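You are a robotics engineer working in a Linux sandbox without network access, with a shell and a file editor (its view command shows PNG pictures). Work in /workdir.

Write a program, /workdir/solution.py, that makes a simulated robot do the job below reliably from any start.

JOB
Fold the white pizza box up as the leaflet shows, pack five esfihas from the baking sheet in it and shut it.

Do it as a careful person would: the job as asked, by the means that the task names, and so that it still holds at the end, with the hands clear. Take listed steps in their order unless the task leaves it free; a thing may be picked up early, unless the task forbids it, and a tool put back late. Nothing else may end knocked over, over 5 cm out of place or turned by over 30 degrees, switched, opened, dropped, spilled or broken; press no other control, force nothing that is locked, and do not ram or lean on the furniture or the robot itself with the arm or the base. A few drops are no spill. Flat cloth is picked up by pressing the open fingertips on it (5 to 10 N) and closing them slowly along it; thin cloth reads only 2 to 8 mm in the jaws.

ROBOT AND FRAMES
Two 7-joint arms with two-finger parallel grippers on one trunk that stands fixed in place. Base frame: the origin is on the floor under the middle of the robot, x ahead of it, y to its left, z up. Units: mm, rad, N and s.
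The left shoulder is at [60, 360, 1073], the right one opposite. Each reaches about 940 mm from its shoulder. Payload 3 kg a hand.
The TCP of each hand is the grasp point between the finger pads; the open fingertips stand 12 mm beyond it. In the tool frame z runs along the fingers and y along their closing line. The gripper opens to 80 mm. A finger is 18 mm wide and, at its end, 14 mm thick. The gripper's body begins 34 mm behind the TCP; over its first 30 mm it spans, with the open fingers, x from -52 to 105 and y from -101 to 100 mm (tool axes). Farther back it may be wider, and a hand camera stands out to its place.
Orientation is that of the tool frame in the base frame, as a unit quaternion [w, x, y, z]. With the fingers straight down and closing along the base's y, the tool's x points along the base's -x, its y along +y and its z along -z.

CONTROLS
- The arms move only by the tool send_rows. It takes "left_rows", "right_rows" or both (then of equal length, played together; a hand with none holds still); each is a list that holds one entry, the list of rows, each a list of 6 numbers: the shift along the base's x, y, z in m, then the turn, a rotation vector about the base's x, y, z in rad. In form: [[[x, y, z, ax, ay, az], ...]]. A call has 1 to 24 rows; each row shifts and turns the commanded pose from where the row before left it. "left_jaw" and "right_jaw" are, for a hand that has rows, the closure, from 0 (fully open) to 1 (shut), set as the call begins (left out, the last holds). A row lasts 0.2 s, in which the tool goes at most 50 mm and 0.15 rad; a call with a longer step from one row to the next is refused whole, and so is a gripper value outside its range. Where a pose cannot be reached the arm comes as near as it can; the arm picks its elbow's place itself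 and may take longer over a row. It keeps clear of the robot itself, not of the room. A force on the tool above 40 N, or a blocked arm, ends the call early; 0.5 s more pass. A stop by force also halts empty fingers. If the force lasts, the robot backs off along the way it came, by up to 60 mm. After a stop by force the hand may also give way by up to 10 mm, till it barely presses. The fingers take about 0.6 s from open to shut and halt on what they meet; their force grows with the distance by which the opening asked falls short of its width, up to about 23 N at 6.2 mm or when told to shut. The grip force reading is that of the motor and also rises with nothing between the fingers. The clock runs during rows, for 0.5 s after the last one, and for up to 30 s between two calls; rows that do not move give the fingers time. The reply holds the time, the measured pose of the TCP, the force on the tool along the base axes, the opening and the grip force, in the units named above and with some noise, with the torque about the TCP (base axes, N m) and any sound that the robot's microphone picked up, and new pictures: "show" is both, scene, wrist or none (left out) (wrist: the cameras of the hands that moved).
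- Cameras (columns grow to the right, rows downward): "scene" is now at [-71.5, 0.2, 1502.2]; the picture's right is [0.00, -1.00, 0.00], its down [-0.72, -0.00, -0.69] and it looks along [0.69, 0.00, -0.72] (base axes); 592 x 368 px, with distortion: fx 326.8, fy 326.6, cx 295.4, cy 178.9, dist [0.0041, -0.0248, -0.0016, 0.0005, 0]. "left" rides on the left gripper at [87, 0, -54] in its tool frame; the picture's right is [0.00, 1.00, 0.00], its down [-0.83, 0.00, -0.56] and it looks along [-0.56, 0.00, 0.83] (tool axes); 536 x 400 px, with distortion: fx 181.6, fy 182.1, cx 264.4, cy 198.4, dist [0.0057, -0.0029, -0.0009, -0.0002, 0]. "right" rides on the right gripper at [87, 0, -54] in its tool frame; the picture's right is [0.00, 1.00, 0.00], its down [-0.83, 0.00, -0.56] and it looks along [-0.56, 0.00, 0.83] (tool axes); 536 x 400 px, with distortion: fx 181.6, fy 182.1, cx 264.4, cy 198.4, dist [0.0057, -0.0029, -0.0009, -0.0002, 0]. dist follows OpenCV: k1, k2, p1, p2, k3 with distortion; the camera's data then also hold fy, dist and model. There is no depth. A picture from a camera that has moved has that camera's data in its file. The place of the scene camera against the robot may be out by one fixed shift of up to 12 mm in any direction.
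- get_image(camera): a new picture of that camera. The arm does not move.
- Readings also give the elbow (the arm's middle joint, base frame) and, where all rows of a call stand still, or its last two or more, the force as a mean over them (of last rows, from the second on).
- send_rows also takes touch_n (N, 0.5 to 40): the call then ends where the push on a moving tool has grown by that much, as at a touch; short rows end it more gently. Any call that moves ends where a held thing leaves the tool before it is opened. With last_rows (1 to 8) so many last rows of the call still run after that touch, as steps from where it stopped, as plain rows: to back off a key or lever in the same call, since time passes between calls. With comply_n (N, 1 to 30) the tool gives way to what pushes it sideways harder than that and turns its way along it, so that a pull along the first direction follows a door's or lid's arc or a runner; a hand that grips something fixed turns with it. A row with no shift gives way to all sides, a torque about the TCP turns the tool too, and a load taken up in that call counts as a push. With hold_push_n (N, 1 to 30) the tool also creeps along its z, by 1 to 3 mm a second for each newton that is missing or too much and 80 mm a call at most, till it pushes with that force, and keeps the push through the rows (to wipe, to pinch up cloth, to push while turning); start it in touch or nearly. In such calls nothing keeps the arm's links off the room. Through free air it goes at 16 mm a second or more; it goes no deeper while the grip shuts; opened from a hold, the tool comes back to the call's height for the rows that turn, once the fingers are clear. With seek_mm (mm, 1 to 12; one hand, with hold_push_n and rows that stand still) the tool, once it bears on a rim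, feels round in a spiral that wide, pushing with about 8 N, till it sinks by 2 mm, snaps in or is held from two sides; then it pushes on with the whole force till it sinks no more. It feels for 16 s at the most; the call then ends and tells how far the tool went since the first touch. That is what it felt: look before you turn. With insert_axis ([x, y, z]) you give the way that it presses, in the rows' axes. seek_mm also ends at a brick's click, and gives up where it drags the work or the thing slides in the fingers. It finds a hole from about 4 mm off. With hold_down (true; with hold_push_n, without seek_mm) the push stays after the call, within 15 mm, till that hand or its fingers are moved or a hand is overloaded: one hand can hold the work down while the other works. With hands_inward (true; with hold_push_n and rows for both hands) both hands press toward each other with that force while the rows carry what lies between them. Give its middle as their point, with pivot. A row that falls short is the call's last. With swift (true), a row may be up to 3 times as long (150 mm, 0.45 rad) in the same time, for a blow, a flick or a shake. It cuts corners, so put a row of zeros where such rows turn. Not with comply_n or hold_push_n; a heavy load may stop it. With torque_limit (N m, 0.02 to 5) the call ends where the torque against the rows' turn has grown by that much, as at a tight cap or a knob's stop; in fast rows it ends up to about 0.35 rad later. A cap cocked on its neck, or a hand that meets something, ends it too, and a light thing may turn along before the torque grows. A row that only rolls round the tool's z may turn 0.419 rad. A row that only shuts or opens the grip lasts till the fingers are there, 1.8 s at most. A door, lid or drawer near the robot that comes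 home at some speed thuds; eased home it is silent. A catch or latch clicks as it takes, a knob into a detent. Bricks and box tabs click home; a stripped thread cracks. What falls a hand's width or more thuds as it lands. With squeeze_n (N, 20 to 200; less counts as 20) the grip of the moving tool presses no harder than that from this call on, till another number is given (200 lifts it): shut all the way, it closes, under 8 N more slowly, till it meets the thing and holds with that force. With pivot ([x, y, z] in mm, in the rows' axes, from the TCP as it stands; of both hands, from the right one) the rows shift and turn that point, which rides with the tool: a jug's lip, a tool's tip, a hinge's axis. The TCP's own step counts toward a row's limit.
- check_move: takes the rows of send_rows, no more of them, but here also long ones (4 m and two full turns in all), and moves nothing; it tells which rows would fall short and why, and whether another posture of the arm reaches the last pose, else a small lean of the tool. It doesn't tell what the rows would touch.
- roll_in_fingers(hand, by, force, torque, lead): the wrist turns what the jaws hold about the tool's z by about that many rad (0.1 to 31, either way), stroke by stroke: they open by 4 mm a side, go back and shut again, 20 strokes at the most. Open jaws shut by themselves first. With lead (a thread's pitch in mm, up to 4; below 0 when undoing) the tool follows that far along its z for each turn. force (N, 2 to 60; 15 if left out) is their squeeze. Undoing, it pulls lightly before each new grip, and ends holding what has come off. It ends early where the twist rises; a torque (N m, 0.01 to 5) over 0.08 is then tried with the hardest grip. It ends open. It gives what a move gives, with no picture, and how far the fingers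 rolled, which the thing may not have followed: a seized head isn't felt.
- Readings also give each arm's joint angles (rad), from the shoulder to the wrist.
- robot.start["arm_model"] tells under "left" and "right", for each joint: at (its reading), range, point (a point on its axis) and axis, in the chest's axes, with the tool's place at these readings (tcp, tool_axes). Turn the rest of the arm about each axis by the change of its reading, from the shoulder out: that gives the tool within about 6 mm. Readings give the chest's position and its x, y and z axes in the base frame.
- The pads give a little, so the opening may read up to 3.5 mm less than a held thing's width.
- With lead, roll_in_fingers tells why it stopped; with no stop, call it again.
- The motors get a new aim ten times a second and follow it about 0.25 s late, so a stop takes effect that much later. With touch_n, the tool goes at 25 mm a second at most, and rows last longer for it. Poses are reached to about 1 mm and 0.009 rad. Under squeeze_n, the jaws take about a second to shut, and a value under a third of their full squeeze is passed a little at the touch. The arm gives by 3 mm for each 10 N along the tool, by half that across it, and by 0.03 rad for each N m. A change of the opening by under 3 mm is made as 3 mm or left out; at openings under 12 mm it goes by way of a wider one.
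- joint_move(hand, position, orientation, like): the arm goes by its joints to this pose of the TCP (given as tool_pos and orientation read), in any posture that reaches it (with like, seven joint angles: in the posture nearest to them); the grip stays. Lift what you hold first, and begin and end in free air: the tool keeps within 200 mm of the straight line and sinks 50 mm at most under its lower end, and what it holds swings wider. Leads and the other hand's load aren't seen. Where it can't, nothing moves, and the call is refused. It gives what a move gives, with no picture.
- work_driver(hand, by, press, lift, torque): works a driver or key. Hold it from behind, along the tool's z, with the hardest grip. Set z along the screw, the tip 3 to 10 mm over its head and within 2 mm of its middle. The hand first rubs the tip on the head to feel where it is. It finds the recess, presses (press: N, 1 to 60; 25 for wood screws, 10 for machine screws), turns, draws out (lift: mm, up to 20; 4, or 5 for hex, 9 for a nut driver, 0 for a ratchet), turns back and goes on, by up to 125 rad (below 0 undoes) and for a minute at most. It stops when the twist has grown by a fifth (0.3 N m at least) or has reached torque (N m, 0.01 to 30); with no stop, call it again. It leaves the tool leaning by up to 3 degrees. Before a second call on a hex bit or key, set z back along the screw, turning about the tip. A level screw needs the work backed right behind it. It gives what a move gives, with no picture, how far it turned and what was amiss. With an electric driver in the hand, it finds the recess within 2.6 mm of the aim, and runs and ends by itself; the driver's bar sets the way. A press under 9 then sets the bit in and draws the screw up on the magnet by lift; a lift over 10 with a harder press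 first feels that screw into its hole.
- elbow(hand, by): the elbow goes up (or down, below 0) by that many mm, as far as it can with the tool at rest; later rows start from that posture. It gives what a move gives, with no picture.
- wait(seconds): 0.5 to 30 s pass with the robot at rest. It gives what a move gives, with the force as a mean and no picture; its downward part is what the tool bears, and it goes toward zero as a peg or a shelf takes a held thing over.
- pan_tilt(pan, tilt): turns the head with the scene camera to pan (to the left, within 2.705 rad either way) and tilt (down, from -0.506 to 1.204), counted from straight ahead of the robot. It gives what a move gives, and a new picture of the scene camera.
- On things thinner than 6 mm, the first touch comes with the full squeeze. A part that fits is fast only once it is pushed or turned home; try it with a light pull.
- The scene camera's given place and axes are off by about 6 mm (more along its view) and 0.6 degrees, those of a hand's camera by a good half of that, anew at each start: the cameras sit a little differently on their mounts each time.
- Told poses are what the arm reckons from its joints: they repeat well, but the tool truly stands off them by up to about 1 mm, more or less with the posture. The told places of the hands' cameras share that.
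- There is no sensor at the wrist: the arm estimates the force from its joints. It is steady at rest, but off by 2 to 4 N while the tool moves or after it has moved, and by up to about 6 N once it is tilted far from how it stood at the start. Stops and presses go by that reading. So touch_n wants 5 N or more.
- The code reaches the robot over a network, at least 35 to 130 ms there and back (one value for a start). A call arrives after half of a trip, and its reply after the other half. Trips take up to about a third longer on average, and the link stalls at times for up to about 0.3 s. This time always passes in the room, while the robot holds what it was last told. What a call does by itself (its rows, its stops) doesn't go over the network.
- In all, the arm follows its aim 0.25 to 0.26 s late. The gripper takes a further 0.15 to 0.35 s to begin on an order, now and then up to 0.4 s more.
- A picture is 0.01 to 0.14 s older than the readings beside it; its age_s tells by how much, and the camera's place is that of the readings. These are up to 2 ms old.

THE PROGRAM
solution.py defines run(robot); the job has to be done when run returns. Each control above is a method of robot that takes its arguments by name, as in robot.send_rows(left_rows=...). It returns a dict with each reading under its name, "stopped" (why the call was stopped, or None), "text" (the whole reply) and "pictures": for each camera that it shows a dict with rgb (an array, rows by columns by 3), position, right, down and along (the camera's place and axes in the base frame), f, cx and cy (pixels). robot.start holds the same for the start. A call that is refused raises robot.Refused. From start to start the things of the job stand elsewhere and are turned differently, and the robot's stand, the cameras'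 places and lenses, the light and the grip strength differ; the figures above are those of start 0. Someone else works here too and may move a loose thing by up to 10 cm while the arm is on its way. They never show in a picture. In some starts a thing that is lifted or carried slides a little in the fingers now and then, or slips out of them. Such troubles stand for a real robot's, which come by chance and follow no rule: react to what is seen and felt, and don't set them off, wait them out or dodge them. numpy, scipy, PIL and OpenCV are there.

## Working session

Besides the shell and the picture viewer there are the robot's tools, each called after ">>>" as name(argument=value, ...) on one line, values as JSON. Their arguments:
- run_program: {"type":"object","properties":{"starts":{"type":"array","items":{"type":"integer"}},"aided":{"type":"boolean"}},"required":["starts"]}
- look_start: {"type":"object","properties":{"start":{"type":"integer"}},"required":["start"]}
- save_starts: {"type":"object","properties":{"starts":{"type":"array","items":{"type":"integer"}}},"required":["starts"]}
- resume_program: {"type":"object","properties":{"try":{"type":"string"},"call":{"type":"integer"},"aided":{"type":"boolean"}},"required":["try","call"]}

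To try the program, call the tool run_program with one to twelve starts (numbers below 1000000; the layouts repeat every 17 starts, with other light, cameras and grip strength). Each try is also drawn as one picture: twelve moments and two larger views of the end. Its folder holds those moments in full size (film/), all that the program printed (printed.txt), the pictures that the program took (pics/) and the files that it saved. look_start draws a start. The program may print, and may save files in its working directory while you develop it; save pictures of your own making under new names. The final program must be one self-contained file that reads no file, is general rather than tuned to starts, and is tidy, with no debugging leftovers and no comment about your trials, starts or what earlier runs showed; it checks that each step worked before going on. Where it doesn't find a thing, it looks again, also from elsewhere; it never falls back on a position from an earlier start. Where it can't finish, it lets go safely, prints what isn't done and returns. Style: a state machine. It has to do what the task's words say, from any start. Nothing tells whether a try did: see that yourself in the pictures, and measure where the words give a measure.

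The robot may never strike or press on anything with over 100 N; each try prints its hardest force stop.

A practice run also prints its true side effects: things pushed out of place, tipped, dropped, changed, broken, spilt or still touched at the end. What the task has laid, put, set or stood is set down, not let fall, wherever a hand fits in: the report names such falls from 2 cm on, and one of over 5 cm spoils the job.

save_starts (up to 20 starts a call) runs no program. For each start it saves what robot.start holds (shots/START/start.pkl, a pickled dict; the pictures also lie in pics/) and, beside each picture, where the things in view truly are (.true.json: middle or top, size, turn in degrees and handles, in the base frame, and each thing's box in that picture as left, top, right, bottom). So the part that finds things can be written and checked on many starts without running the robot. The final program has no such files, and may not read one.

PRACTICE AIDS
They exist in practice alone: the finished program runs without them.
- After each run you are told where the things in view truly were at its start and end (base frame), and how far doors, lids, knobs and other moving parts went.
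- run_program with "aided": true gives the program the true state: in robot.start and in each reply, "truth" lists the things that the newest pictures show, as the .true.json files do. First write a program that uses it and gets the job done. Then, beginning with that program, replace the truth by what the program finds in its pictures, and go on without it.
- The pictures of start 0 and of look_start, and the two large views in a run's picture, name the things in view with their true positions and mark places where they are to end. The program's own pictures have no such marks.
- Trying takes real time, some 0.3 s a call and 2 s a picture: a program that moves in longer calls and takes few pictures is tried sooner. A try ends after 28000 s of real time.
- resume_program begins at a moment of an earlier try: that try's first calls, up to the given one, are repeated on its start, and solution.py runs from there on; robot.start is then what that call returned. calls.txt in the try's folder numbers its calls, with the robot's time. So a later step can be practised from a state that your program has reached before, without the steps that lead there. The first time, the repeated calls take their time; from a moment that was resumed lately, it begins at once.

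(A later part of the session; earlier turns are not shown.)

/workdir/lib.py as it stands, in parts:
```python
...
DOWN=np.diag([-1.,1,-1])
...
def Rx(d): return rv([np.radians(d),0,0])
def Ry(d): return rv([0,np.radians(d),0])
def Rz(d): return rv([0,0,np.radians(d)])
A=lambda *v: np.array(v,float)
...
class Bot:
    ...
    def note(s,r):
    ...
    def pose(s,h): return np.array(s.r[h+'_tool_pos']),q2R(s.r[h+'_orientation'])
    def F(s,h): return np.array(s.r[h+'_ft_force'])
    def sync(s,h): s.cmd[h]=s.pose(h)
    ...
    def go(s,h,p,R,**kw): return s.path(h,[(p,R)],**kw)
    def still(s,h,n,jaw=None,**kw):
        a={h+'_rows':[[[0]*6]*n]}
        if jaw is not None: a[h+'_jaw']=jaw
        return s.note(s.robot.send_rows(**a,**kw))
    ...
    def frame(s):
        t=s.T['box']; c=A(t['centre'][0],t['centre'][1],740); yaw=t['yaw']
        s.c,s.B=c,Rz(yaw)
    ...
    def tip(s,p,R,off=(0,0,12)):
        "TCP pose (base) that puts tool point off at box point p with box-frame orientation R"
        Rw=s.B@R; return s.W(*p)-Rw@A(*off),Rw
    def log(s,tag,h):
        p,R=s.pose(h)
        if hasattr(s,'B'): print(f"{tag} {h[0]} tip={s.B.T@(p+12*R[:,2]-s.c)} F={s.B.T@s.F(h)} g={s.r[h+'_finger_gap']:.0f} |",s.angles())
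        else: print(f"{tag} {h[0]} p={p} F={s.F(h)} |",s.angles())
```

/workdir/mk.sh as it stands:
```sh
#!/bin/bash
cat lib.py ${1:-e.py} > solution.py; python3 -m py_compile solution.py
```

>>> resume_program(try="014_start13", call=18, aided=true)

```text
start 13: the program ran to its end; ended at 125 s after 22 calls; force stops 0; side effects: esfiha box is still touched; picture: runs/015_start13/film.png
truly, at the start (base frame, mm): white pizza box middle [590.0, 247.0, 741.0], turned -6.0 degrees; esfiha middle [684.0, -195.0, 753.0], turned 75.0 degrees; white pizza box inside top [590.0, 249.0, 743.0], turned -6.0 degrees; esfiha middle [604.0, -242.0, 753.0], turned 5.0 degrees; esfiha middle [589.0, -78.0, 753.0], turned -75.0 degrees; esfiha middle [596.0, -160.0, 753.0], turned 145.0 degrees; esfiha middle [676.0, -110.0, 753.0], turned -145.0 degrees; white pizza box back wall middle [603.0, 369.0, 741.0], turned to -0.0 degrees (shut 90.0, open 0.0); white pizza box left side middle [473.0, 260.0, 741.0], turned to 0.0 degrees (shut 90.0, open 0.0); baking sheet middle [638.0, -156.0, 745.0], turned 5.0 degrees; white pizza box right side middle [706.0, 234.0, 741.0], turned to 0.0 degrees (shut 90.0, open 0.0); white pizza box left back ear middle [487.0, 381.0, 741.0], turned to 0.0 degrees (shut 90.0, open 0.0); white pizza box front wall middle [576.0, 126.0, 741.0], turned to -0.0 degrees (shut 90.0, open 0.0); white pizza box right back ear middle [719.0, 355.0, 741.0], turned to 0.0 degrees (shut 90.0, open 0.0); white pizza box wall top middle [573.0, 102.0, 741.0], turned to 0.0 degrees (shut 90.0, open 0.0); white pizza box left front ear middle [460.0, 137.0, 741.0], turned to 0.0 degrees (shut 90.0, open 0.0)
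truly, at the end (base frame, mm): white pizza box middle [511.0, 219.0, 741.0], turned -11.0 degrees; esfiha middle [684.0, -195.0, 753.0], turned 75.0 degrees; white pizza box inside top [512.0, 221.0, 743.0], turned -11.0 degrees; esfiha middle [604.0, -242.0, 753.0], turned 5.0 degrees; esfiha middle [589.0, -78.0, 753.0], turned -75.0 degrees; esfiha middle [596.0, -160.0, 753.0], turned 145.0 degrees; white pizza box front wall middle [488.0, 99.0, 742.0], turned to 0.8 degrees (shut 90.0, open 0.0); white pizza box left side middle [396.0, 242.0, 742.0], turned to 0.4 degrees (shut 90.0, open 0.0); white pizza box left back ear middle [420.0, 361.0, 742.0], turned to 0.2 degrees (shut 90.0, open 0.0); white pizza box wall top middle [483.0, 76.0, 742.0], turned to -0.0 degrees (shut 90.0, open 0.0); white pizza box inner wall middle [478.0, 53.0, 742.0], turned to -0.0 degrees (shut 90.0, open 0.0); white pizza box right side middle [626.0, 196.0, 742.0], turned to 0.2 degrees (shut 90.0, open 0.0); white pizza box right front ear middle [602.0, 75.0, 742.0], turned to 0.7 degrees (shut 90.0, open 0.0); white pizza box left front ear middle [373.0, 121.0, 742.0], turned to -0.0 degrees (shut 90.0, open 0.0); white pizza box back wall middle [535.0, 339.0, 741.0], turned to 0.0 degrees (shut 90.0, open 0.0); white pizza box left lid wing middle [453.0, 478.0, 742.0], turned to 0.0 degrees (shut 90.0, open 0.0)
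truly, parts that move: white pizza box back wall turns from 90 (shut) to 0 (open) degrees: -0 at the start, -1 to -0 on the way, 0 at the end; white pizza box left side turns from 90 (shut) to 0 (open) degrees: 0 at the start, 0 to 14.5 on the way, 0.4 at the end; white pizza box right side turns from 90 (shut) to 0 (open) degrees: 0 at the start, 0 to 0.2 on the way, 0.2 at the end; white pizza box left back ear turns from 90 (shut) to 0 (open) degrees: 0 at the start, 0 to 0.2 on the way, 0.2 at the end; white pizza box front wall turns from 90 (shut) to 0 (open) degrees: -0 at the start, -0 to 0.9 on the way, 0.8 at the end; white pizza box right back ear turns from 90 (shut) to 0 (open) degrees: 0 at the start, 0 to 0.2 on the way, 0.2 at the end; white pizza box wall top turns from 90 (shut) to 0 (open) degrees: 0 at the start, 0 to 0 on the way, -0 at the end; white pizza box left front ear turns from 90 (shut) to 0 (open) degrees: 0 at the start, 0 to 0 on the way, -0 at the end
off l tip=[-103.6   48.8   14.1] F=[ 1.1 -0.4  0. ] g=80 | FW=0.9 RFE=0.8 box 513 218 741 y-11 t0
wait l tip=[-103.6   48.9   14. ] F=[ 1.1 -0.4  0. ] g=80 | FW=0.9 RFE=0.8 box 513 218 741 y-11 t0
  SHORT left [11.9 -3.1 31.5] 
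  SHORT left [ 5.2 -0.6 15.9] 
in l tip=[-140.    50.5    8.3] F=[-0.1  0.3  0.3] g=0 | FW=0.8 RFE=0.8 box 513 218 741 y-11 t0
in l tip=[-136.6   49.5    7.5] F=[-0.4  0.6  0.6] g=0 | FW=0.8 RFE=0.8 box 513 218 741 y-11 t0
30 l tip=[-128.4   49.8   23. ] F=[-0.4 -0.8 -1.1] g=0 | FW=0.8 RFE=0.8 box 512 218 741 y-11 t0
   back l tip=[-130.8   49.2   12.9] F=[-0.6 -0.2  1. ] g=0 | FW=0.8 RFE=0.8 box 512 218 741 y-11 t0
50 l tip=[-121.1   49.3   31.1] F=[-1.7  0.7 -1. ] g=0 | FW=0.8 RFE=0.8 box 512 219 741 y-11 t0
   back l tip=[-130.5   49.2   12.9] F=[-0.3 -0.4  0.3] g=0 | FW=0.8 RFE=0.8 box 512 219 741 y-11 t0
70 l tip=[-112.6   49.1   37. ] F=[-0.5  0.5 -0.4] g=0 | FW=0.8 RFE=0.8 box 512 219 741 y-11 t0
   back l tip=[-130.9   49.1   12.8] F=[1.  0.7 0.3] g=0 | FW=0.8 RFE=0.8 box 512 219 741 y-11 t0
90 l tip=[-102.6   49.5   38.6] F=[-0.5 -1.  -0.6] g=0 | FW=0.8 RFE=0.8 box 512 219 741 y-11 t0
   back l tip=[-127.7   49.3   22.8] F=[ 1.4 -0.8  1.4] g=0 | FW=0.8 RFE=0.8 box 512 219 741 y-11 t0
110 l tip=[-92.4  49.4  37.8] F=[-1.   0.4  0.2] g=0 | FW=0.8 RFE=0.7 box 512 219 741 y-11 t0
   back l tip=[-121.8   49.7   31.3] F=[0.3 0.8 0.7] g=0 | FW=0.8 RFE=0.7 box 512 219 741 y-11 t0
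125 l tip=[-85.1  49.5  34.5] F=[-1.3 -0.5 -0.2] g=0 | FW=0.8 RFE=0.7 box 512 219 741 y-11 t0
   back l tip=[-115.    49.8   35.8] F=[-0.2 -0.4 -0.1] g=0 | FW=0.8 RFE=0.7 box 512 219 741 y-11 t0
140 l tip=[-79.1  49.1  29.9] F=[-0.6 -0.3  1.1] g=0 | FW=0.8 RFE=0.7 box 512 219 741 y-11 t0
   back l tip=[-108.1   49.1   38.8] F=[ 1.5 -0.   1.2] g=0 | FW=0.8 RFE=0.7 box 512 219 741 y-11 t0
wait l tip=[-107.8   49.1   38.9] F=[1.5 0.1 1.1] g=0 | FW=0.8 RFE=0.7 box 512 219 741 y-11 t0
wait l tip=[-107.8   49.1   38.9] F=[1.5 0.1 1.1] g=0 | FW=0.8 RFE=0.7 box 511 219 741 y-11 t0
```

```bash
cd /workdir
cat > e.py <<'EOF'
def run(robot):
    b=Bot(robot); b.frame()
    h='left'; y=50
    b.cmd['right']=(b.pose('right')[0]-A(0,0,7),b.pose('right')[1])
    p,R=b.cmd['right']; b.go('right',p-A(0,0,4),R,step=3); b.log('r','right')
    Rr=Ry(-9)@Rz(90)@DOWN; off=(0,40,12)
    def at(x,z): return b.tip((x,y,z),Rr,off)
    p,R=b.pose(h); print(b.B.T@(p+R@A(*off)-b.c))
    for x,z in ((-130,8),(-126,10),(-120,14),(-115,18)):
        b.go(h,*at(x,z),step=3); b.log(f'{x},{z}',h)
    for x in (-115,-108,-100,-92,-84,-76,-70):
        b.go(h,*at(x,20),step=5); b.log(f'{x}',h)
        b.go(h,*at(max(x-35,-130),20 if x>-110 else 12),step=5); b.log(f'   back',h)
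    b.note(robot.wait(seconds=10)); b.log('wait',h)
    b.note(robot.wait(seconds=30)); b.log('wait',h)
EOF
./mk.sh
```

```text
(no output)
```

>>> resume_program(try="014_start13", call=18, aided=true)

```text
start 13: the program ran to its end; ended at 100 s after 21 calls; force stops 0; side effects: esfiha box is still touched; picture: runs/016_start13/film.png
truly, at the start (base frame, mm): white pizza box middle [590.0, 247.0, 741.0], turned -6.0 degrees; esfiha middle [684.0, -195.0, 753.0], turned 75.0 degrees; white pizza box inside top [590.0, 249.0, 743.0], turned -6.0 degrees; esfiha middle [604.0, -242.0, 753.0], turned 5.0 degrees; esfiha middle [589.0, -78.0, 753.0], turned -75.0 degrees; esfiha middle [596.0, -160.0, 753.0], turned 145.0 degrees; esfiha middle [676.0, -110.0, 753.0], turned -145.0 degrees; white pizza box back wall middle [603.0, 369.0, 741.0], turned to -0.0 degrees (shut 90.0, open 0.0); white pizza box left side middle [473.0, 260.0, 741.0], turned to 0.0 degrees (shut 90.0, open 0.0); baking sheet middle [638.0, -156.0, 745.0], turned 5.0 degrees; white pizza box right side middle [706.0, 234.0, 741.0], turned to 0.0 degrees (shut 90.0, open 0.0); white pizza box left back ear middle [487.0, 381.0, 741.0], turned to 0.0 degrees (shut 90.0, open 0.0); white pizza box front wall middle [576.0, 126.0, 741.0], turned to -0.0 degrees (shut 90.0, open 0.0); white pizza box right back ear middle [719.0, 355.0, 741.0], turned to 0.0 degrees (shut 90.0, open 0.0); white pizza box wall top middle [573.0, 102.0, 741.0], turned to 0.0 degrees (shut 90.0, open 0.0); white pizza box left front ear middle [460.0, 137.0, 741.0], turned to 0.0 degrees (shut 90.0, open 0.0)
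truly, at the end (base frame, mm): white pizza box middle [520.0, 214.0, 741.0], turned -17.0 degrees; esfiha middle [684.0, -195.0, 753.0], turned 75.0 degrees; white pizza box inside top [521.0, 215.0, 743.0], turned -17.0 degrees; esfiha middle [604.0, -242.0, 753.0], turned 5.0 degrees; esfiha middle [589.0, -78.0, 753.0], turned -75.0 degrees; esfiha middle [596.0, -160.0, 753.0], turned 145.0 degrees; white pizza box front wall middle [486.0, 96.0, 742.0], turned to 0.7 degrees (shut 90.0, open 0.0); white pizza box left side middle [409.0, 247.0, 748.0], turned to 17.7 degrees (shut 90.0, open 0.0); white pizza box wall top middle [479.0, 74.0, 742.0], turned to -0.0 degrees (shut 90.0, open 0.0); white pizza box left back ear middle [444.0, 363.0, 748.0], turned to 0.2 degrees (shut 90.0, open 0.0); white pizza box inner wall middle [472.0, 51.0, 742.0], turned to -0.0 degrees (shut 90.0, open 0.0); white pizza box back wall middle [555.0, 331.0, 741.0], turned to 0.0 degrees (shut 90.0, open 0.0); white pizza box right side middle [633.0, 180.0, 742.0], turned to 0.2 degrees (shut 90.0, open 0.0); white pizza box left front ear middle [374.0, 128.0, 748.0], turned to -0.0 degrees (shut 90.0, open 0.0); white pizza box left lid wing middle [486.0, 476.0, 742.0], turned to 0.0 degrees (shut 90.0, open 0.0); white pizza box right back ear middle [667.0, 297.0, 742.0], turned to 0.3 degrees (shut 90.0, open 0.0)
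truly, parts that move: white pizza box back wall turns from 90 (shut) to 0 (open) degrees: -0 at the start, -1 to 0.1 on the way, 0 at the end; white pizza box left side turns from 90 (shut) to 0 (open) degrees: 0 at the start, 0 to 43.7 on the way, 17.7 at the end; white pizza box right side turns from 90 (shut) to 0 (open) degrees: 0 at the start, 0 to 0.3 on the way, 0.2 at the end; white pizza box left back ear turns from 90 (shut) to 0 (open) degrees: 0 at the start, 0 to 0.2 on the way, 0.2 at the end; white pizza box front wall turns from 90 (shut) to 0 (open) degrees: -0 at the start, -0 to 0.9 on the way, 0.7 at the end; white pizza box right back ear turns from 90 (shut) to 0 (open) degrees: 0 at the start, 0 to 0.3 on the way, 0.3 at the end; white pizza box wall top turns from 90 (shut) to 0 (open) degrees: 0 at the start, 0 to 0 on the way, -0 at the end; white pizza box left front ear turns from 90 (shut) to 0 (open) degrees: 0 at the start, 0 to 0 on the way, -0 at the end
r r tip=[  0.8 -53.9   6.6] F=[ 2.3 -2.7 22.8] g=80 | LS=17.0 FW=0.8 RFE=0.8 box 513 218 741 y-11 t0
[-134.3   48.8    5.6]
-130,8 l tip=[-91.7  50.   15.1] F=[-10.1   2.9  -4.5] g=80 | LS=21.1 FW=0.9 RFE=0.8 box 515 218 741 y-12 t0
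-126,10 l tip=[-88.2  50.9  16.4] F=[-13.3   4.7  -3.1] g=80 | LS=23.9 FW=0.9 RFE=0.8 box 517 217 741 y-13 t0
-120,14 l tip=[-83.7  51.4  21.4] F=[-16.1   6.7   0.1] g=80 | LS=32.1 FW=0.9 RFE=0.8 box 519 216 741 y-13 t0
-115,18 l tip=[-78.9  51.8  26. ] F=[-17.    6.7   4. ] g=80 | LS=40.0 FW=0.8 RFE=0.8 box 520 215 741 y-14 t0
-115 l tip=[-77.4  51.4  28. ] F=[-12.2   5.9   1.6] g=80 | LS=43.7 FW=0.8 RFE=0.8 box 520 215 741 y-14 t0
   back l tip=[-87.3  49.2  20.5] F=[-0.3 -0.8 -1.6] g=80 | LS=23.4 FW=0.8 RFE=0.8 box 519 216 741 y-13 t0
-108 l tip=[-72.6  51.9  29. ] F=[-18.    6.4   6. ] g=80 | LS=38.9 FW=0.8 RFE=0.8 box 524 211 741 y-17 t0
   back l tip=[-86.9  49.1  29. ] F=[-0.1  0.7 -0.5] g=80 | LS=17.8 FW=0.8 RFE=0.8 box 522 212 741 y-17 t0
-100 l tip=[-57.4  48.9  29.5] F=[-0.7 -0.1 -0.6] g=80 | LS=17.8 FW=0.8 RFE=0.8 box 522 212 741 y-17 t0
   back l tip=[-87.5  49.5  29.6] F=[ 0.1 -0.2  0.6] g=80 | LS=17.8 FW=0.8 RFE=0.7 box 522 212 741 y-17 t0
-92 l tip=[-49.   48.7  29.4] F=[ 0.1 -0.6 -0.1] g=80 | LS=17.8 FW=0.8 RFE=0.7 box 522 212 741 y-17 t0
   back l tip=[-83.6  48.7  29.3] F=[ 1.1  0.6 -0.2] g=80 | LS=17.8 FW=0.8 RFE=0.7 box 522 212 741 y-17 t0
-84 l tip=[-41.2  48.9  29. ] F=[-1.8 -0.2 -0.3] g=80 | LS=17.8 FW=0.8 RFE=0.7 box 522 213 741 y-17 t0
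   back l tip=[-75.5  49.1  29. ] F=[ 1.2 -0.2 -0.5] g=80 | LS=17.8 FW=0.8 RFE=0.7 box 522 213 741 y-17 t0
-76 l tip=[-32.5  49.6  29. ] F=[-0.4  0.   0. ] g=80 | LS=17.8 FW=0.8 RFE=0.7 box 522 213 741 y-17 t0
   back l tip=[-67.3  49.5  28.5] F=[-0.4  0.4  0.2] g=80 | LS=17.8 FW=0.8 RFE=0.7 box 521 213 741 y-17 t0
-70 l tip=[-26.1  48.4  29.2] F=[-0.5  0.4  0. ] g=80 | LS=17.8 FW=0.8 RFE=0.7 box 521 213 741 y-17 t0
   back l tip=[-61.6  49.3  29.7] F=[ 0.5 -0.9  0. ] g=80 | LS=17.8 FW=0.8 RFE=0.7 box 521 213 741 y-17 t0
wait l tip=[-61.6  49.   29.6] F=[ 0.5 -1.   0. ] g=80 | LS=17.8 FW=0.8 RFE=0.7 box 521 213 741 y-17 t0
wait l tip=[-61.6  49.   29.6] F=[ 0.5 -1.  -0.1] g=80 | LS=17.7 FW=0.7 RFE=0.7 box 520 214 741 y-17 t0
```

```bash
cd /workdir
cat > e.py <<'EOF'
def run(robot):
    b=Bot(robot); b.c=A(408,-20,740); b.B=np.eye(3)
    h='right'
    Rr=Ry(-8)@Rz(90)@DOWN; off=(0,40,12)
    def at(x,z): return b.tip((x,0,z),Rr,off)
    def here():
        p,R=b.pose(h); return p+R@A(*off)-b.c
    b.go(h,*at(30,40),jaw=0)
    b.go(h,*at(30,-5),touch_n=5,step=3); print('table',here(),b.F(h))
    p,R=b.cmd[h]; b.go(h,p-A(0,0,2),R); print('table',here(),b.F(h))
    b.go(h,*at(30,20)); b.go(h,*at(-20,20))
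    for z in (-8,-6,-4,-3,-2,-1,-0.5,0,0.5):
        b.go(h,*at(-20,z),step=10); b.go(h,*at(-8,z),step=10)
        b.go(h,*at(12,z),touch_n=6,step=1); p,R=b.cmd[h]
        b.go(h,p+A(1.5,0,0),R,step=1); print(z,np.round(here(),2).tolist(),b.F(h))
    Rr=Ry(-8)@Rz(90)@DOWN; off=(0,-14,12)
    b.go(h,*at(-30,20),jaw=1)
    for z in (-30,-20,-12,-8,-4,-2,-1):
        b.go(h,*at(-20,z),step=10)
        b.go(h,*at(12,z),touch_n=6,step=1); p,R=b.cmd[h]
        b.go(h,p+A(1.5,0,0),R,step=1); print('outer',z,np.round(here(),2).tolist(),b.F(h))
    Rr=DOWN; off=(-9,0,12)
    b.go(h,*at(-30,20),jaw=1)
    for z in (-30,-20,-12,-8,-4,-2,-1):
        b.go(h,*at(-15,z),step=10)
        b.go(h,*at(12,z),touch_n=6,step=1); p,R=b.cmd[h]
        b.go(h,p+A(1.5,0,0),R,step=1); print('narrow',z,np.round(here(),2).tolist(),b.F(h))
    b.go(h,*at(-30,40))
EOF
./mk.sh
```

```text
(no output)
```

>>> run_program(starts=[13])

```text
start 13: the program ran to its end; ended at 165 s after 86 calls; force stops 0; side effects: none; picture: runs/017_start13/film.png
truly, at the start (base frame, mm): white pizza box middle [590.0, 247.0, 741.0], turned -6.0 degrees; esfiha middle [684.0, -195.0, 753.0], turned 75.0 degrees; white pizza box inside top [590.0, 249.0, 743.0], turned -6.0 degrees; esfiha middle [604.0, -242.0, 753.0], turned 5.0 degrees; esfiha middle [589.0, -78.0, 753.0], turned -75.0 degrees; esfiha middle [596.0, -160.0, 753.0], turned 145.0 degrees; esfiha middle [676.0, -110.0, 753.0], turned -145.0 degrees; white pizza box back wall middle [603.0, 369.0, 741.0], turned to -0.0 degrees (shut 90.0, open 0.0); white pizza box left side middle [473.0, 260.0, 741.0], turned to 0.0 degrees (shut 90.0, open 0.0); baking sheet middle [638.0, -156.0, 745.0], turned 5.0 degrees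; white pizza box right side middle [706.0, 234.0, 741.0], turned to 0.0 degrees (shut 90.0, open 0.0); white pizza box left back ear middle [487.0, 381.0, 741.0], turned to 0.0 degrees (shut 90.0, open 0.0); white pizza box front wall middle [576.0, 126.0, 741.0], turned to -0.0 degrees (shut 90.0, open 0.0); white pizza box right back ear middle [719.0, 355.0, 741.0], turned to 0.0 degrees (shut 90.0, open 0.0); white pizza box wall top middle [573.0, 102.0, 741.0], turned to 0.0 degrees (shut 90.0, open 0.0); white pizza box left front ear middle [460.0, 137.0, 741.0], turned to 0.0 degrees (shut 90.0, open 0.0)
truly, at the end (base frame, mm): white pizza box middle [590.0, 247.0, 741.0], turned -6.0 degrees; esfiha middle [684.0, -195.0, 753.0], turned 75.0 degrees; white pizza box inside top [590.0, 249.0, 743.0], turned -6.0 degrees; esfiha middle [604.0, -242.0, 753.0], turned 5.0 degrees; esfiha middle [589.0, -78.0, 753.0], turned -75.0 degrees; esfiha middle [596.0, -160.0, 753.0], turned 145.0 degrees; esfiha middle [676.0, -110.0, 753.0], turned -145.0 degrees; white pizza box left front ear middle [460.0, 137.0, 741.0], turned to 0.0 degrees (shut 90.0, open 0.0); white pizza box inner wall middle [571.0, 79.0, 741.0], turned to 0.0 degrees (shut 90.0, open 0.0); white pizza box wall top middle [573.0, 102.0, 741.0], turned to 0.0 degrees (shut 90.0, open 0.0); white pizza box front wall middle [576.0, 126.0, 741.0], turned to -0.0 degrees (shut 90.0, open 0.0); white pizza box left side middle [473.0, 260.0, 741.0], turned to 0.0 degrees (shut 90.0, open 0.0); baking sheet middle [638.0, -156.0, 745.0], turned 5.0 degrees; white pizza box back wall middle [603.0, 369.0, 741.0], turned to -0.0 degrees (shut 90.0, open 0.0); white pizza box right side middle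 [706.0, 234.0, 741.0], turned to 0.0 degrees (shut 90.0, open 0.0); white pizza box left back ear middle [487.0, 381.0, 741.0], turned to 0.0 degrees (shut 90.0, open 0.0)
truly, parts that move: white pizza box back wall turns from 90 (shut) to 0 (open) degrees: -0 at the start, -0 to -0 on the way, -0 at the end; white pizza box left side turns from 90 (shut) to 0 (open) degrees: 0 at the start, 0 to 0 on the way, 0 at the end; white pizza box right side turns from 90 (shut) to 0 (open) degrees: 0 at the start, 0 to 0 on the way, 0 at the end; white pizza box left back ear turns from 90 (shut) to 0 (open) degrees: 0 at the start, 0 to 0 on the way, 0 at the end; white pizza box front wall turns from 90 (shut) to 0 (open) degrees: -0 at the start, -0 to -0 on the way, -0 at the end; white pizza box right back ear turns from 90 (shut) to 0 (open) degrees: 0 at the start, 0 to 0 on the way, 0 at the end; white pizza box wall top turns from 90 (shut) to 0 (open) degrees: 0 at the start, 0 to 0 on the way, 0 at the end; white pizza box left front ear turns from 90 (shut) to 0 (open) degrees: 0 at the start, 0 to 0 on the way, 0 at the end
table [29.8 -0.5  2.2] [1.1 2.7 3.5]
table [29.8 -0.4  2.2] [0.8 2.3 7.3]
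-8 [-0.13, 0.52, -7.47] [-4.2  2.9  1.7]
-6 [-0.06, -0.03, -6.33] [-3.7  0.3  0.8]
-4 [-0.18, -0.38, -4.05] [-4.1 -0.2  2.7]
-3 [-0.21, 0.34, -3.32] [-5.8  2.3  0. ]
-2 [0.02, -0.18, -1.76] [-4.6  0.9  3.2]
-1 [-0.15, 0.3, -0.88] [-3.6  2.5  3.1]
-0.5 [-0.16, 0.24, -0.41] [-4.7 -1.   3.7]
0 [-0.11, -0.36, -0.31] [-4.4 -0.6  2.4]
0.5 [10.44, 0.44, 1.39] [-2.4 -0.8  5.3]
outer -30 [-2.76, -0.17, -30.27] [-0.2  0.5  1.6]
outer -20 [0.41, -0.23, -20.27] [-5.3 -1.1  4. ]
outer -12 [0.71, 0.27, -12.27] [-5.  -1.1  1.8]
outer -8 [1.02, 0.23, -7.75] [-4.3  3.1  2.7]
outer -4 [0.6, -0.57, -3.99] [-4.1  0.5  4.1]
outer -2 [0.8, -0.01, -2.39] [-4.7 -0.9  1.9]
outer -1 [0.61, 0.81, -1.17] [-4.2  2.6  2.9]
narrow -30 [-1.08, -1.22, -29.98] [-4.4  0.8  4.1]
narrow -20 [-0.28, 0.2, -20.08] [-5.1 -0.6  2.2]
narrow -12 [-0.27, -0.42, -11.85] [-5.5 -0.3  3.5]
narrow -8 [0.1, 0.82, -7.9] [-1.6  2.8  2.8]
narrow -4 [-0.08, -0.15, -4.18] [-2.4 -0.9  2.1]
narrow -2 [0.0, -0.77, -2.87] [-6.  -1.2  2.7]
narrow -1 [0.18, 0.72, -0.02] [-3.1 -0.1  1.9]
```

```bash
cd /workdir
cat > e.py <<'EOF'
def run(robot):
    b=Bot(robot); b.frame()
    b.cmd['right']=(b.pose('right')[0]-A(0,0,7),b.pose('right')[1])
    p,R=b.cmd['right']; b.go('right',p-A(0,0,5),R,step=3); b.log('r','right')
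    h='left'; y=45
    def trial(name,Rr,off,jaw,z,dx0):
        b.frame()
        b.go(h,*b.tip((-146,y,20),Rr,off),jaw=jaw)
        b.go(h,*b.tip((-146,y,z),Rr,off),step=5)
        b.go(h,*b.tip((-137.5+dx0,y,z),Rr,off),step=3); 
        def lg(t):
            p,R=b.pose(h); print(t,b.B.T@(p+R@A(*off)-b.c),b.B.T@b.F(h),b.T['left side']['now'],b.T['box']['centre'])
        lg(f'{name} {z}')
        for dx,dz in ((0.5,1.5),(1,3),(2,6)):
            b.go(h,*b.tip((-137.5+dx0+dx,y,z+dz),Rr,off),step=3); lg(f'   up{dz}')
        b.go(h,*b.tip((-146,y,z+dz),Rr,off),step=3)
    for z in (0.7,-0.5,-2,-3.5):
        trial('pad',Ry(-6)@Rz(90)@DOWN,(0,40,12),0,z,3)
EOF
./mk.sh
```

```text
(no output)
```

>>> resume_program(try="013_start13", call=10, aided=true)

```text
start 13: the program ran to its end; ended at 50 s after 29 calls; force stops 0; side effects: esfiha box is still touched; picture: runs/018_start13/film.png
truly, at the start (base frame, mm): white pizza box middle [590.0, 247.0, 741.0], turned -6.0 degrees; esfiha middle [684.0, -195.0, 753.0], turned 75.0 degrees; white pizza box inside top [590.0, 249.0, 743.0], turned -6.0 degrees; esfiha middle [604.0, -242.0, 753.0], turned 5.0 degrees; esfiha middle [589.0, -78.0, 753.0], turned -75.0 degrees; esfiha middle [596.0, -160.0, 753.0], turned 145.0 degrees; esfiha middle [676.0, -110.0, 753.0], turned -145.0 degrees; white pizza box back wall middle [603.0, 369.0, 741.0], turned to -0.0 degrees (shut 90.0, open 0.0); white pizza box left side middle [473.0, 260.0, 741.0], turned to 0.0 degrees (shut 90.0, open 0.0); baking sheet middle [638.0, -156.0, 745.0], turned 5.0 degrees; white pizza box right side middle [706.0, 234.0, 741.0], turned to 0.0 degrees (shut 90.0, open 0.0); white pizza box left back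 ear middle [487.0, 381.0, 741.0], turned to 0.0 degrees (shut 90.0, open 0.0); white pizza box front wall middle [576.0, 126.0, 741.0], turned to -0.0 degrees (shut 90.0, open 0.0); white pizza box right back ear middle [719.0, 355.0, 741.0], turned to 0.0 degrees (shut 90.0, open 0.0); white pizza box wall top middle [573.0, 102.0, 741.0], turned to 0.0 degrees (shut 90.0, open 0.0); white pizza box left front ear middle [460.0, 137.0, 741.0], turned to 0.0 degrees (shut 90.0, open 0.0)
truly, at the end (base frame, mm): white pizza box middle [511.0, 220.0, 741.0], turned -11.0 degrees; esfiha middle [684.0, -195.0, 753.0], turned 75.0 degrees; white pizza box inside top [511.0, 222.0, 743.0], turned -11.0 degrees; esfiha middle [604.0, -242.0, 753.0], turned 5.0 degrees; esfiha middle [589.0, -78.0, 753.0], turned -75.0 degrees; esfiha middle [596.0, -160.0, 753.0], turned 145.0 degrees; white pizza box left side middle [396.0, 243.0, 742.0], turned to 1.4 degrees (shut 90.0, open 0.0); white pizza box front wall middle [487.0, 100.0, 741.0], turned to 0.0 degrees (shut 90.0, open 0.0); white pizza box left back ear middle [419.0, 362.0, 742.0], turned to 0.2 degrees (shut 90.0, open 0.0); white pizza box wall top middle [483.0, 77.0, 742.0], turned to 0.0 degrees (shut 90.0, open 0.0); white pizza box inner wall middle [478.0, 54.0, 742.0], turned to -0.0 degrees (shut 90.0, open 0.0); white pizza box right side middle [626.0, 198.0, 742.0], turned to 0.2 degrees (shut 90.0, open 0.0); white pizza box right front ear middle [602.0, 76.0, 742.0], turned to 0.0 degrees (shut 90.0, open 0.0); white pizza box back wall middle [534.0, 340.0, 741.0], turned to 0.0 degrees (shut 90.0, open 0.0); white pizza box left front ear middle [372.0, 121.0, 742.0], turned to -0.0 degrees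 (shut 90.0, open 0.0); white pizza box left lid wing middle [451.0, 479.0, 742.0], turned to 0.0 degrees (shut 90.0, open 0.0)
truly, parts that move: white pizza box back wall turns from 90 (shut) to 0 (open) degrees: -0 at the start, -0 to -0 on the way, 0 at the end; white pizza box left side turns from 90 (shut) to 0 (open) degrees: 0 at the start, 0 to 7.3 on the way, 1.4 at the end; white pizza box right side turns from 90 (shut) to 0 (open) degrees: 0 at the start, 0 to 0.2 on the way, 0.2 at the end; white pizza box left back ear turns from 90 (shut) to 0 (open) degrees: 0 at the start, 0 to 0.2 on the way, 0.2 at the end; white pizza box front wall turns from 90 (shut) to 0 (open) degrees: -0 at the start, -0 to -0 on the way, 0 at the end; white pizza box right back ear turns from 90 (shut) to 0 (open) degrees: 0 at the start, 0 to 0.2 on the way, 0.2 at the end; white pizza box wall top turns from 90 (shut) to 0 (open) degrees: 0 at the start, 0 to 0 on the way, 0 at the end; white pizza box left front ear turns from 90 (shut) to 0 (open) degrees: 0 at the start, 0 to 0 on the way, -0 at the end
r r tip=[  1.1 -54.2   6.7] F=[-5.1 -5.  26.6] g=80 |  box 508 220 741 y-10 t0
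pad 0.7 [-136.3   44.8    0.8] [-3.1 -1.  -1.6] 0.4 [509.0, 220.0, 741.0]
   up1.5 [-136.3   45.1    1.4] [-3.2 -1.8 -2.4] 1.2 [509.0, 220.0, 741.0]
   up3 [-136.1   45.1    2.8] [-4.   0.  -2.7] 2.9 [509.0, 220.0, 741.0]
   up6 [-135.4   45.3    5.2] [-4.2  0.4 -3.7] 5.8 [509.0, 220.0, 741.0]
pad -0.5 [-137.3   45.    -0.6] [-3.5 -0.3  0.3] 0.6 [509.0, 220.0, 741.0]
   up1.5 [-137.1   44.8   -0. ] [-4.2  1.9  0.1] 1.3 [509.0, 220.0, 741.0]
   up3 [-136.7   45.4    1.1] [-5.7  1.4 -1.3] 3.0 [510.0, 220.0, 741.0]
   up6 [-135.8   45.8    4.4] [-5.4  0.9 -3. ] 7.3 [510.0, 220.0, 741.0]
pad -2 [-137.3   45.5   -2.5] [-4.6  0.3 -1.8] 0.6 [510.0, 220.0, 741.0]
   up1.5 [-137.    45.5   -0.9] [-5.5  0.8 -3.2] 2.8 [510.0, 220.0, 741.0]
   up3 [-136.7   45.     0.5] [-6.2  1.1 -4.1] 4.4 [510.0, 220.0, 741.0]
   up6 [-136.3   45.8    2.5] [-6.9  0.1 -5.2] 7.3 [511.0, 220.0, 741.0]
pad -3.5 [-137.5   44.9   -3.4] [-5.2 -0.1 -0.7] 1.0 [511.0, 220.0, 741.0]
   up1.5 [-137.4   45.    -2.8] [-4.7 -0.3 -1. ] 1.0 [511.0, 220.0, 741.0]
   up3 [-137.4   45.2   -1.5] [-5.5  2.5 -1.7] 2.1 [511.0, 220.0, 741.0]
   up6 [-137.3   45.4    1. ] [-7.4  0.9 -2.8] 5.8 [511.0, 220.0, 741.0]
```

```bash
cd /workdir; cat > e.py <<'EOF'
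def run(robot):
    b=Bot(robot); b.frame()
    b.cmd['right']=(b.pose('right')[0]-A(0,0,7),b.pose('right')[1])
    p,R=b.cmd['right']; b.go('right',p-A(0,0,5),R,step=3); b.log('r','right')
    h='left'; y=45
    def trial(name,Rr,off,jaw,z,dx0):
        b.frame()
        def lg(t):
            p,R=b.pose(h); print(t,b.B.T@(p+R@A(*off)-b.c),b.B.T@b.F(h),b.T['right side']['now'],b.T['box']['centre'])
        b.go(h,*b.tip((146,y,20),Rr,off),jaw=jaw)
        b.go(h,*b.tip((146,y,-3),Rr,off),step=3,touch_n=5); lg('touch')
        p,R=b.pose(h); z+=(b.B.T@(p+R@A(*off)-b.c))[2]
        b.go(h,*b.tip((146,y,z),Rr,off),step=5)
        b.go(h,*b.tip((137.5-dx0,y,z),Rr,off),step=3); 
        lg(f'{name} {z}')
        for dx,dz in ((0.5,1.5),(1,3),(2,6)):
            b.go(h,*b.tip((137.5-dx0-dx,y,z+dz),Rr,off),step=3); lg(f'   up{dz}')
        b.go(h,*b.tip((146,y,z+dz),Rr,off),step=3)
    for lean,z in ((3,0),(3,0.6),(6,0)):
        trial('pad',Ry(lean)@Rz(90)@DOWN,(0,-40,12),0,z,3)
EOF
./mk.sh
```

```text
(no output)
```

>>> resume_program(try="013_start13", call=10, aided=true)

```text
start 13: the program ran to its end; ended at 46 s after 25 calls; force stops 0; side effects: esfiha box is still touched; picture: runs/019_start13/film.png
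truly, at the start (base frame, mm): white pizza box middle [590.0, 247.0, 741.0], turned -6.0 degrees; esfiha middle [684.0, -195.0, 753.0], turned 75.0 degrees; white pizza box inside top [590.0, 249.0, 743.0], turned -6.0 degrees; esfiha middle [604.0, -242.0, 753.0], turned 5.0 degrees; esfiha middle [589.0, -78.0, 753.0], turned -75.0 degrees; esfiha middle [596.0, -160.0, 753.0], turned 145.0 degrees; esfiha middle [676.0, -110.0, 753.0], turned -145.0 degrees; white pizza box back wall middle [603.0, 369.0, 741.0], turned to -0.0 degrees (shut 90.0, open 0.0); white pizza box left side middle [473.0, 260.0, 741.0], turned to 0.0 degrees (shut 90.0, open 0.0); baking sheet middle [638.0, -156.0, 745.0], turned 5.0 degrees; white pizza box right side middle [706.0, 234.0, 741.0], turned to 0.0 degrees (shut 90.0, open 0.0); white pizza box left back ear middle [487.0, 381.0, 741.0], turned to 0.0 degrees (shut 90.0, open 0.0); white pizza box front wall middle [576.0, 126.0, 741.0], turned to -0.0 degrees (shut 90.0, open 0.0); white pizza box right back ear middle [719.0, 355.0, 741.0], turned to 0.0 degrees (shut 90.0, open 0.0); white pizza box wall top middle [573.0, 102.0, 741.0], turned to 0.0 degrees (shut 90.0, open 0.0); white pizza box left front ear middle [460.0, 137.0, 741.0], turned to 0.0 degrees (shut 90.0, open 0.0)
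truly, at the end (base frame, mm): white pizza box middle [497.0, 223.0, 741.0], turned -10.0 degrees; esfiha middle [684.0, -195.0, 753.0], turned 75.0 degrees; white pizza box inside top [497.0, 224.0, 743.0], turned -10.0 degrees; esfiha middle [604.0, -242.0, 753.0], turned 5.0 degrees; esfiha middle [589.0, -78.0, 753.0], turned -75.0 degrees; esfiha middle [596.0, -160.0, 753.0], turned 145.0 degrees; white pizza box right side middle [612.0, 202.0, 742.0], turned to 0.4 degrees (shut 90.0, open 0.0); white pizza box front wall middle [476.0, 102.0, 742.0], turned to 0.0 degrees (shut 90.0, open 0.0); white pizza box right back ear middle [633.0, 322.0, 742.0], turned to 0.2 degrees (shut 90.0, open 0.0); white pizza box wall top middle [472.0, 79.0, 742.0], turned to 0.0 degrees (shut 90.0, open 0.0); white pizza box inner wall middle [468.0, 56.0, 742.0], turned to -0.0 degrees (shut 90.0, open 0.0); white pizza box right front ear middle [591.0, 80.0, 742.0], turned to -0.0 degrees (shut 90.0, open 0.0); white pizza box back wall middle [518.0, 343.0, 741.0], turned to 0.0 degrees (shut 90.0, open 0.0); white pizza box left side middle [382.0, 243.0, 742.0], turned to 0.3 degrees (shut 90.0, open 0.0); white pizza box left front ear middle [360.0, 121.0, 742.0], turned to -0.0 degrees (shut 90.0, open 0.0); white pizza box right lid wing middle [645.0, 442.0, 742.0], turned to 0.0 degrees (shut 90.0, open 0.0)
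truly, parts that move: white pizza box back wall turns from 90 (shut) to 0 (open) degrees: -0 at the start, -0 to -0 on the way, 0 at the end; white pizza box left side turns from 90 (shut) to 0 (open) degrees: 0 at the start, 0 to 0.3 on the way, 0.3 at the end; white pizza box right side turns from 90 (shut) to 0 (open) degrees: 0 at the start, 0 to 0.5 on the way, 0.4 at the end; white pizza box left back ear turns from 90 (shut) to 0 (open) degrees: 0 at the start, 0 to 0.2 on the way, 0.2 at the end; white pizza box front wall turns from 90 (shut) to 0 (open) degrees: -0 at the start, -0 to -0 on the way, 0 at the end; white pizza box right back ear turns from 90 (shut) to 0 (open) degrees: 0 at the start, 0 to 0.2 on the way, 0.2 at the end; white pizza box wall top turns from 90 (shut) to 0 (open) degrees: 0 at the start, 0 to 0 on the way, 0 at the end; white pizza box left front ear turns from 90 (shut) to 0 (open) degrees: 0 at the start, 0 to 0 on the way, -0 at the end
r r tip=[  1.1 -54.2   6.7] F=[-5.  -4.9 26.7] g=80 |  box 508 220 741 y-10 t0
touch [146.2  44.5   1. ] [ 0.1 -1.1 -1. ] 0.2 [508.0, 220.0, 741.0]
pad 1.0376355758138516 [134.8  46.    0.8] [ 1.6 -1.2  0.3] 0.3 [505.0, 220.0, 741.0]
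   up1.5 [133.6  45.5   1.8] [ 1.1 -1.5  0. ] 0.5 [504.0, 220.0, 741.0]
   up3 [133.5  45.3   3.4] [ 0.6 -1.8  0.2] 0.5 [504.0, 220.0, 741.0]
   up6 [132.1  45.6   6.2] [ 0.5 -1.5  0. ] 0.5 [504.0, 220.0, 741.0]
touch [146.8  45.5   0.9] [ 0.1 -0.3  1. ] 0.5 [504.0, 220.0, 741.0]
pad 1.5471080167256788 [134.2  45.    0.9] [ 0.9 -1.4  0. ] 0.4 [501.0, 221.0, 742.0]
   up1.5 [133.5  45.8   2.8] [ 1.1 -1.4 -0.4] 0.4 [500.0, 221.0, 741.0]
   up3 [132.9  45.5   4. ] [ 1.  -1.3 -0.7] 0.4 [500.0, 222.0, 741.0]
   up6 [131.8  45.3   6.8] [ 0.2 -1.9 -0.5] 0.4 [500.0, 222.0, 741.0]
touch [145.8  45.3   1.5] [ 0.1 -0.6  0. ] 0.4 [500.0, 222.0, 741.0]
pad 1.5308836972981226 [134.7  44.8   1.8] [ 1.3 -1.2 -0.7] 0.4 [498.0, 222.0, 741.0]
   up1.5 [134.1  44.7   2.6] [ 0.3 -1.4 -1. ] 0.4 [497.0, 223.0, 741.0]
   up3 [133.8  44.8   4.2] [ 0.5 -1.1 -0.9] 0.4 [497.0, 223.0, 741.0]
   up6 [132.6  45.1   8. ] [ 0.  -0.7 -0.8] 0.4 [497.0, 223.0, 741.0]
```

```bash
cd /workdir; cat > e.py <<'EOF'
def run(robot):
    b=Bot(robot); b.frame()
    h='left'; y=45
    def trial(name,Rr,off,jaw,z,dx0):
        b.frame()
        def lg(t):
            p,R=b.pose(h); print(t,b.B.T@(p+R@A(*off)-b.c),b.B.T@b.F(h),b.T['right side']['now'],b.T['box']['centre'],'hold',b.F('right'))
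        b.go(h,*b.tip((146,y,20),Rr,off),jaw=jaw); lg('above')
        b.go(h,*b.tip((146,y,-3),Rr,off),step=3,touch_n=5); lg('touch')
        p,R=b.pose(h); z+=(b.B.T@(p+R@A(*off)-b.c))[2]
        b.still('right',8,hold_push_n=20,hold_down=True); lg('held')
        b.go(h,*b.tip((146,y,z),Rr,off),step=5)
        b.go(h,*b.tip((137.5-dx0,y,z),Rr,off),step=3); 
        lg(f'{name} {z}')
        for dx,dz in ((0.5,1.5),(1,3),(2,6)):
            b.go(h,*b.tip((137.5-dx0-dx,y,z+dz),Rr,off),step=3); lg(f'   up{dz}')
        b.go(h,*b.tip((146,y,z+dz),Rr,off),step=3)
    for lean,z in ((3,0),(3,0.8)):
        trial('pad',Ry(lean)@Rz(90)@DOWN,(0,-40,12),0,z,3)
EOF
./mk.sh
```

```text
(no output)
```

>>> resume_program(try="013_start13", call=10, aided=true)

```text
start 13: the program ran to its end; ended at 42 s after 18 calls; force stops 0; side effects: esfiha box is still touched; picture: runs/020_start13/film.png
truly, at the start (base frame, mm): white pizza box middle [590.0, 247.0, 741.0], turned -6.0 degrees; esfiha middle [684.0, -195.0, 753.0], turned 75.0 degrees; white pizza box inside top [590.0, 249.0, 743.0], turned -6.0 degrees; esfiha middle [604.0, -242.0, 753.0], turned 5.0 degrees; esfiha middle [589.0, -78.0, 753.0], turned -75.0 degrees; esfiha middle [596.0, -160.0, 753.0], turned 145.0 degrees; esfiha middle [676.0, -110.0, 753.0], turned -145.0 degrees; white pizza box back wall middle [603.0, 369.0, 741.0], turned to -0.0 degrees (shut 90.0, open 0.0); white pizza box left side middle [473.0, 260.0, 741.0], turned to 0.0 degrees (shut 90.0, open 0.0); baking sheet middle [638.0, -156.0, 745.0], turned 5.0 degrees; white pizza box right side middle [706.0, 234.0, 741.0], turned to 0.0 degrees (shut 90.0, open 0.0); white pizza box left back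 ear middle [487.0, 381.0, 741.0], turned to 0.0 degrees (shut 90.0, open 0.0); white pizza box front wall middle [576.0, 126.0, 741.0], turned to -0.0 degrees (shut 90.0, open 0.0); white pizza box right back ear middle [719.0, 355.0, 741.0], turned to 0.0 degrees (shut 90.0, open 0.0); white pizza box wall top middle [573.0, 102.0, 741.0], turned to 0.0 degrees (shut 90.0, open 0.0); white pizza box left front ear middle [460.0, 137.0, 741.0], turned to 0.0 degrees (shut 90.0, open 0.0)
truly, at the end (base frame, mm): white pizza box middle [508.0, 226.0, 741.0], turned -10.0 degrees; esfiha middle [684.0, -195.0, 753.0], turned 75.0 degrees; white pizza box inside top [508.0, 227.0, 743.0], turned -10.0 degrees; esfiha middle [604.0, -242.0, 753.0], turned 5.0 degrees; esfiha middle [589.0, -78.0, 753.0], turned -75.0 degrees; esfiha middle [596.0, -160.0, 753.0], turned 145.0 degrees; white pizza box right side middle [623.0, 206.0, 742.0], turned to 0.3 degrees (shut 90.0, open 0.0); white pizza box front wall middle [488.0, 105.0, 741.0], turned to 0.0 degrees (shut 90.0, open 0.0); white pizza box right back ear middle [643.0, 326.0, 742.0], turned to 0.2 degrees (shut 90.0, open 0.0); white pizza box wall top middle [484.0, 81.0, 742.0], turned to 0.0 degrees (shut 90.0, open 0.0); white pizza box inner wall middle [480.0, 58.0, 742.0], turned to -0.0 degrees (shut 90.0, open 0.0); white pizza box left side middle [392.0, 245.0, 742.0], turned to 0.3 degrees (shut 90.0, open 0.0); white pizza box right front ear middle [603.0, 84.0, 742.0], turned to 0.0 degrees (shut 90.0, open 0.0); white pizza box back wall middle [528.0, 346.0, 741.0], turned to 0.0 degrees (shut 90.0, open 0.0); white pizza box left front ear middle [372.0, 123.0, 742.0], turned to -0.0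 degrees (shut 90.0, open 0.0); white pizza box right lid wing middle [655.0, 446.0, 742.0], turned to 0.0 degrees (shut 90.0, open 0.0)
truly, parts that move: white pizza box back wall turns from 90 (shut) to 0 (open) degrees: -0 at the start, -0 to -0 on the way, 0 at the end; white pizza box left side turns from 90 (shut) to 0 (open) degrees: 0 at the start, 0 to 0.3 on the way, 0.3 at the end; white pizza box right side turns from 90 (shut) to 0 (open) degrees: 0 at the start, 0 to 7 on the way, 0.3 at the end; white pizza box left back ear turns from 90 (shut) to 0 (open) degrees: 0 at the start, 0 to 0.2 on the way, 0.2 at the end; white pizza box front wall turns from 90 (shut) to 0 (open) degrees: -0 at the start, -0 to -0 on the way, 0 at the end; white pizza box right back ear turns from 90 (shut) to 0 (open) degrees: 0 at the start, 0 to 0.2 on the way, 0.2 at the end; white pizza box wall top turns from 90 (shut) to 0 (open) degrees: 0 at the start, 0 to 0 on the way, 0 at the end; white pizza box left front ear turns from 90 (shut) to 0 (open) degrees: 0 at the start, 0 to 0 on the way, -0 at the end
above [146.2  44.5  19.8] [-0.7  1.1  0.4] 0.2 [508.0, 220.0, 741.0] hold [-3.1 -0.7 16.4]
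touch [146.6  44.4   0.9] [-1.4  0.3  1.5] 0.2 [508.0, 220.0, 741.0] hold [-0.5  1.1  2.1]
held [146.4  45.    0.9] [-0.5 -0.5 -0.1] 0.2 [510.0, 223.0, 741.0] hold [-2.3 -5.8 19.3]
pad 0.8988734852700873 [136.9  47.    0.9] [10.3  2.5 -0.5] 0.2 [509.0, 224.0, 741.0] hold [-3.4 -4.6 19.6]
   up1.5 [136.1  47.6   2. ] [ 9.9  3.7 -1.1] 1.7 [508.0, 224.0, 741.0] hold [-3.9 -5.9 18.9]
   up3 [135.9  47.8   2.6] [ 9.8  3.9 -2.1] 3.0 [508.0, 224.0, 741.0] hold [-3.9 -5.6 18.8]
   up6 [134.6  48.4   5.6] [11.7  5.3 -2.8] 7.0 [507.0, 224.0, 741.0] hold [-5.5 -5.2 19.6]
above [145.1  45.6  18.6] [-0.3 -0.7  0.9] 0.8 [508.0, 225.0, 741.0] hold [-4.5 -3.9 19.5]
touch [146.1  45.    1. ] [-0.8 -1.6  0.6] 0.8 [508.0, 225.0, 741.0] hold [-4.2 -3.3 18.8]
held [145.3  45.6   0.8] [-0.4 -1.7  1.5] 0.8 [508.0, 225.0, 741.0] hold [-3.8 -3.2 20.6]
pad 1.8258686200321563 [136.8  45.7   2.7] [ 6.3 -0.1  0.2] 2.1 [508.0, 225.0, 741.0] hold [-3.9 -2.9 20.4]
   up1.5 [136.1  46.1   4. ] [ 7.4  0.6 -1.8] 3.8 [508.0, 225.0, 741.0] hold [-4.  -2.6 20.3]
   up3 [136.   46.3   5.2] [ 8.1  1.8 -2.4] 5.7 [508.0, 225.0, 741.0] hold [-4.3 -3.  20.7]
   up6 [131.8  44.9   8. ] [ 0.1 -0.3 -0.8] 0.3 [508.0, 226.0, 741.0] hold [-3.8 -2.8 20.1]
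```

```bash
cd /workdir
cat > e.py <<'EOF'
import re
def run(robot):
    b=Bot(robot); b.c=A(570,200,800); b.B=np.eye(3)
    first=True
    def probe(name,Rr,pr,Rl,x):
        nonlocal first
        b.go('left',*b.tip((x,200,20),Rl),jaw=0)
        b.go('right',*b.tip(pr,Rr),jaw=0)
        rows=[[0,-0.1,0,0,0,0]]+[[0,-0.008,0,0,0,0]]*23
        r=robot.check_move(left_rows=[rows])
        if first: print({k:v for k,v in r.items()}); first=False
        b.go('left',*b.tip((x,-90,20),Rl),step=20); p,R=b.pose('left'); t=p+12*R[:,2]-b.c
        print(name,'left tip',t,'dy',t[1]-pr[1], b.F('left'), r['text'][:160])
        b.sync('left'); b.go('left',*b.tip((x,200,20),Rl))
        e=b.pose('left')[0]-b.cmd['left'][0]; print('    err',e); b.sync('left')
    probe('vert cams out',Rz(90)@DOWN,(0,-70,0),Rz(-90)@DOWN,-60)
    probe('vert left cam in',Rz(90)@DOWN,(0,-70,0),Rz(90)@DOWN,-60)
    probe('lean 8/20 cams out',Rx(8)@Rz(90)@DOWN,(0,-70,0),Rx(-20)@Rz(-90)@DOWN,-60)
    probe('lean 8/20 cam in',Rx(8)@Rz(90)@DOWN,(0,-70,0),Rx(-20)@Rz(90)@DOWN,-60)
    probe('far lean 8/20 cams out',Rx(8)@Rz(90)@DOWN,(0,-70,0),Rx(-20)@Rz(-90)@DOWN,100)
EOF
./mk.sh
```

```text
(no output)
```

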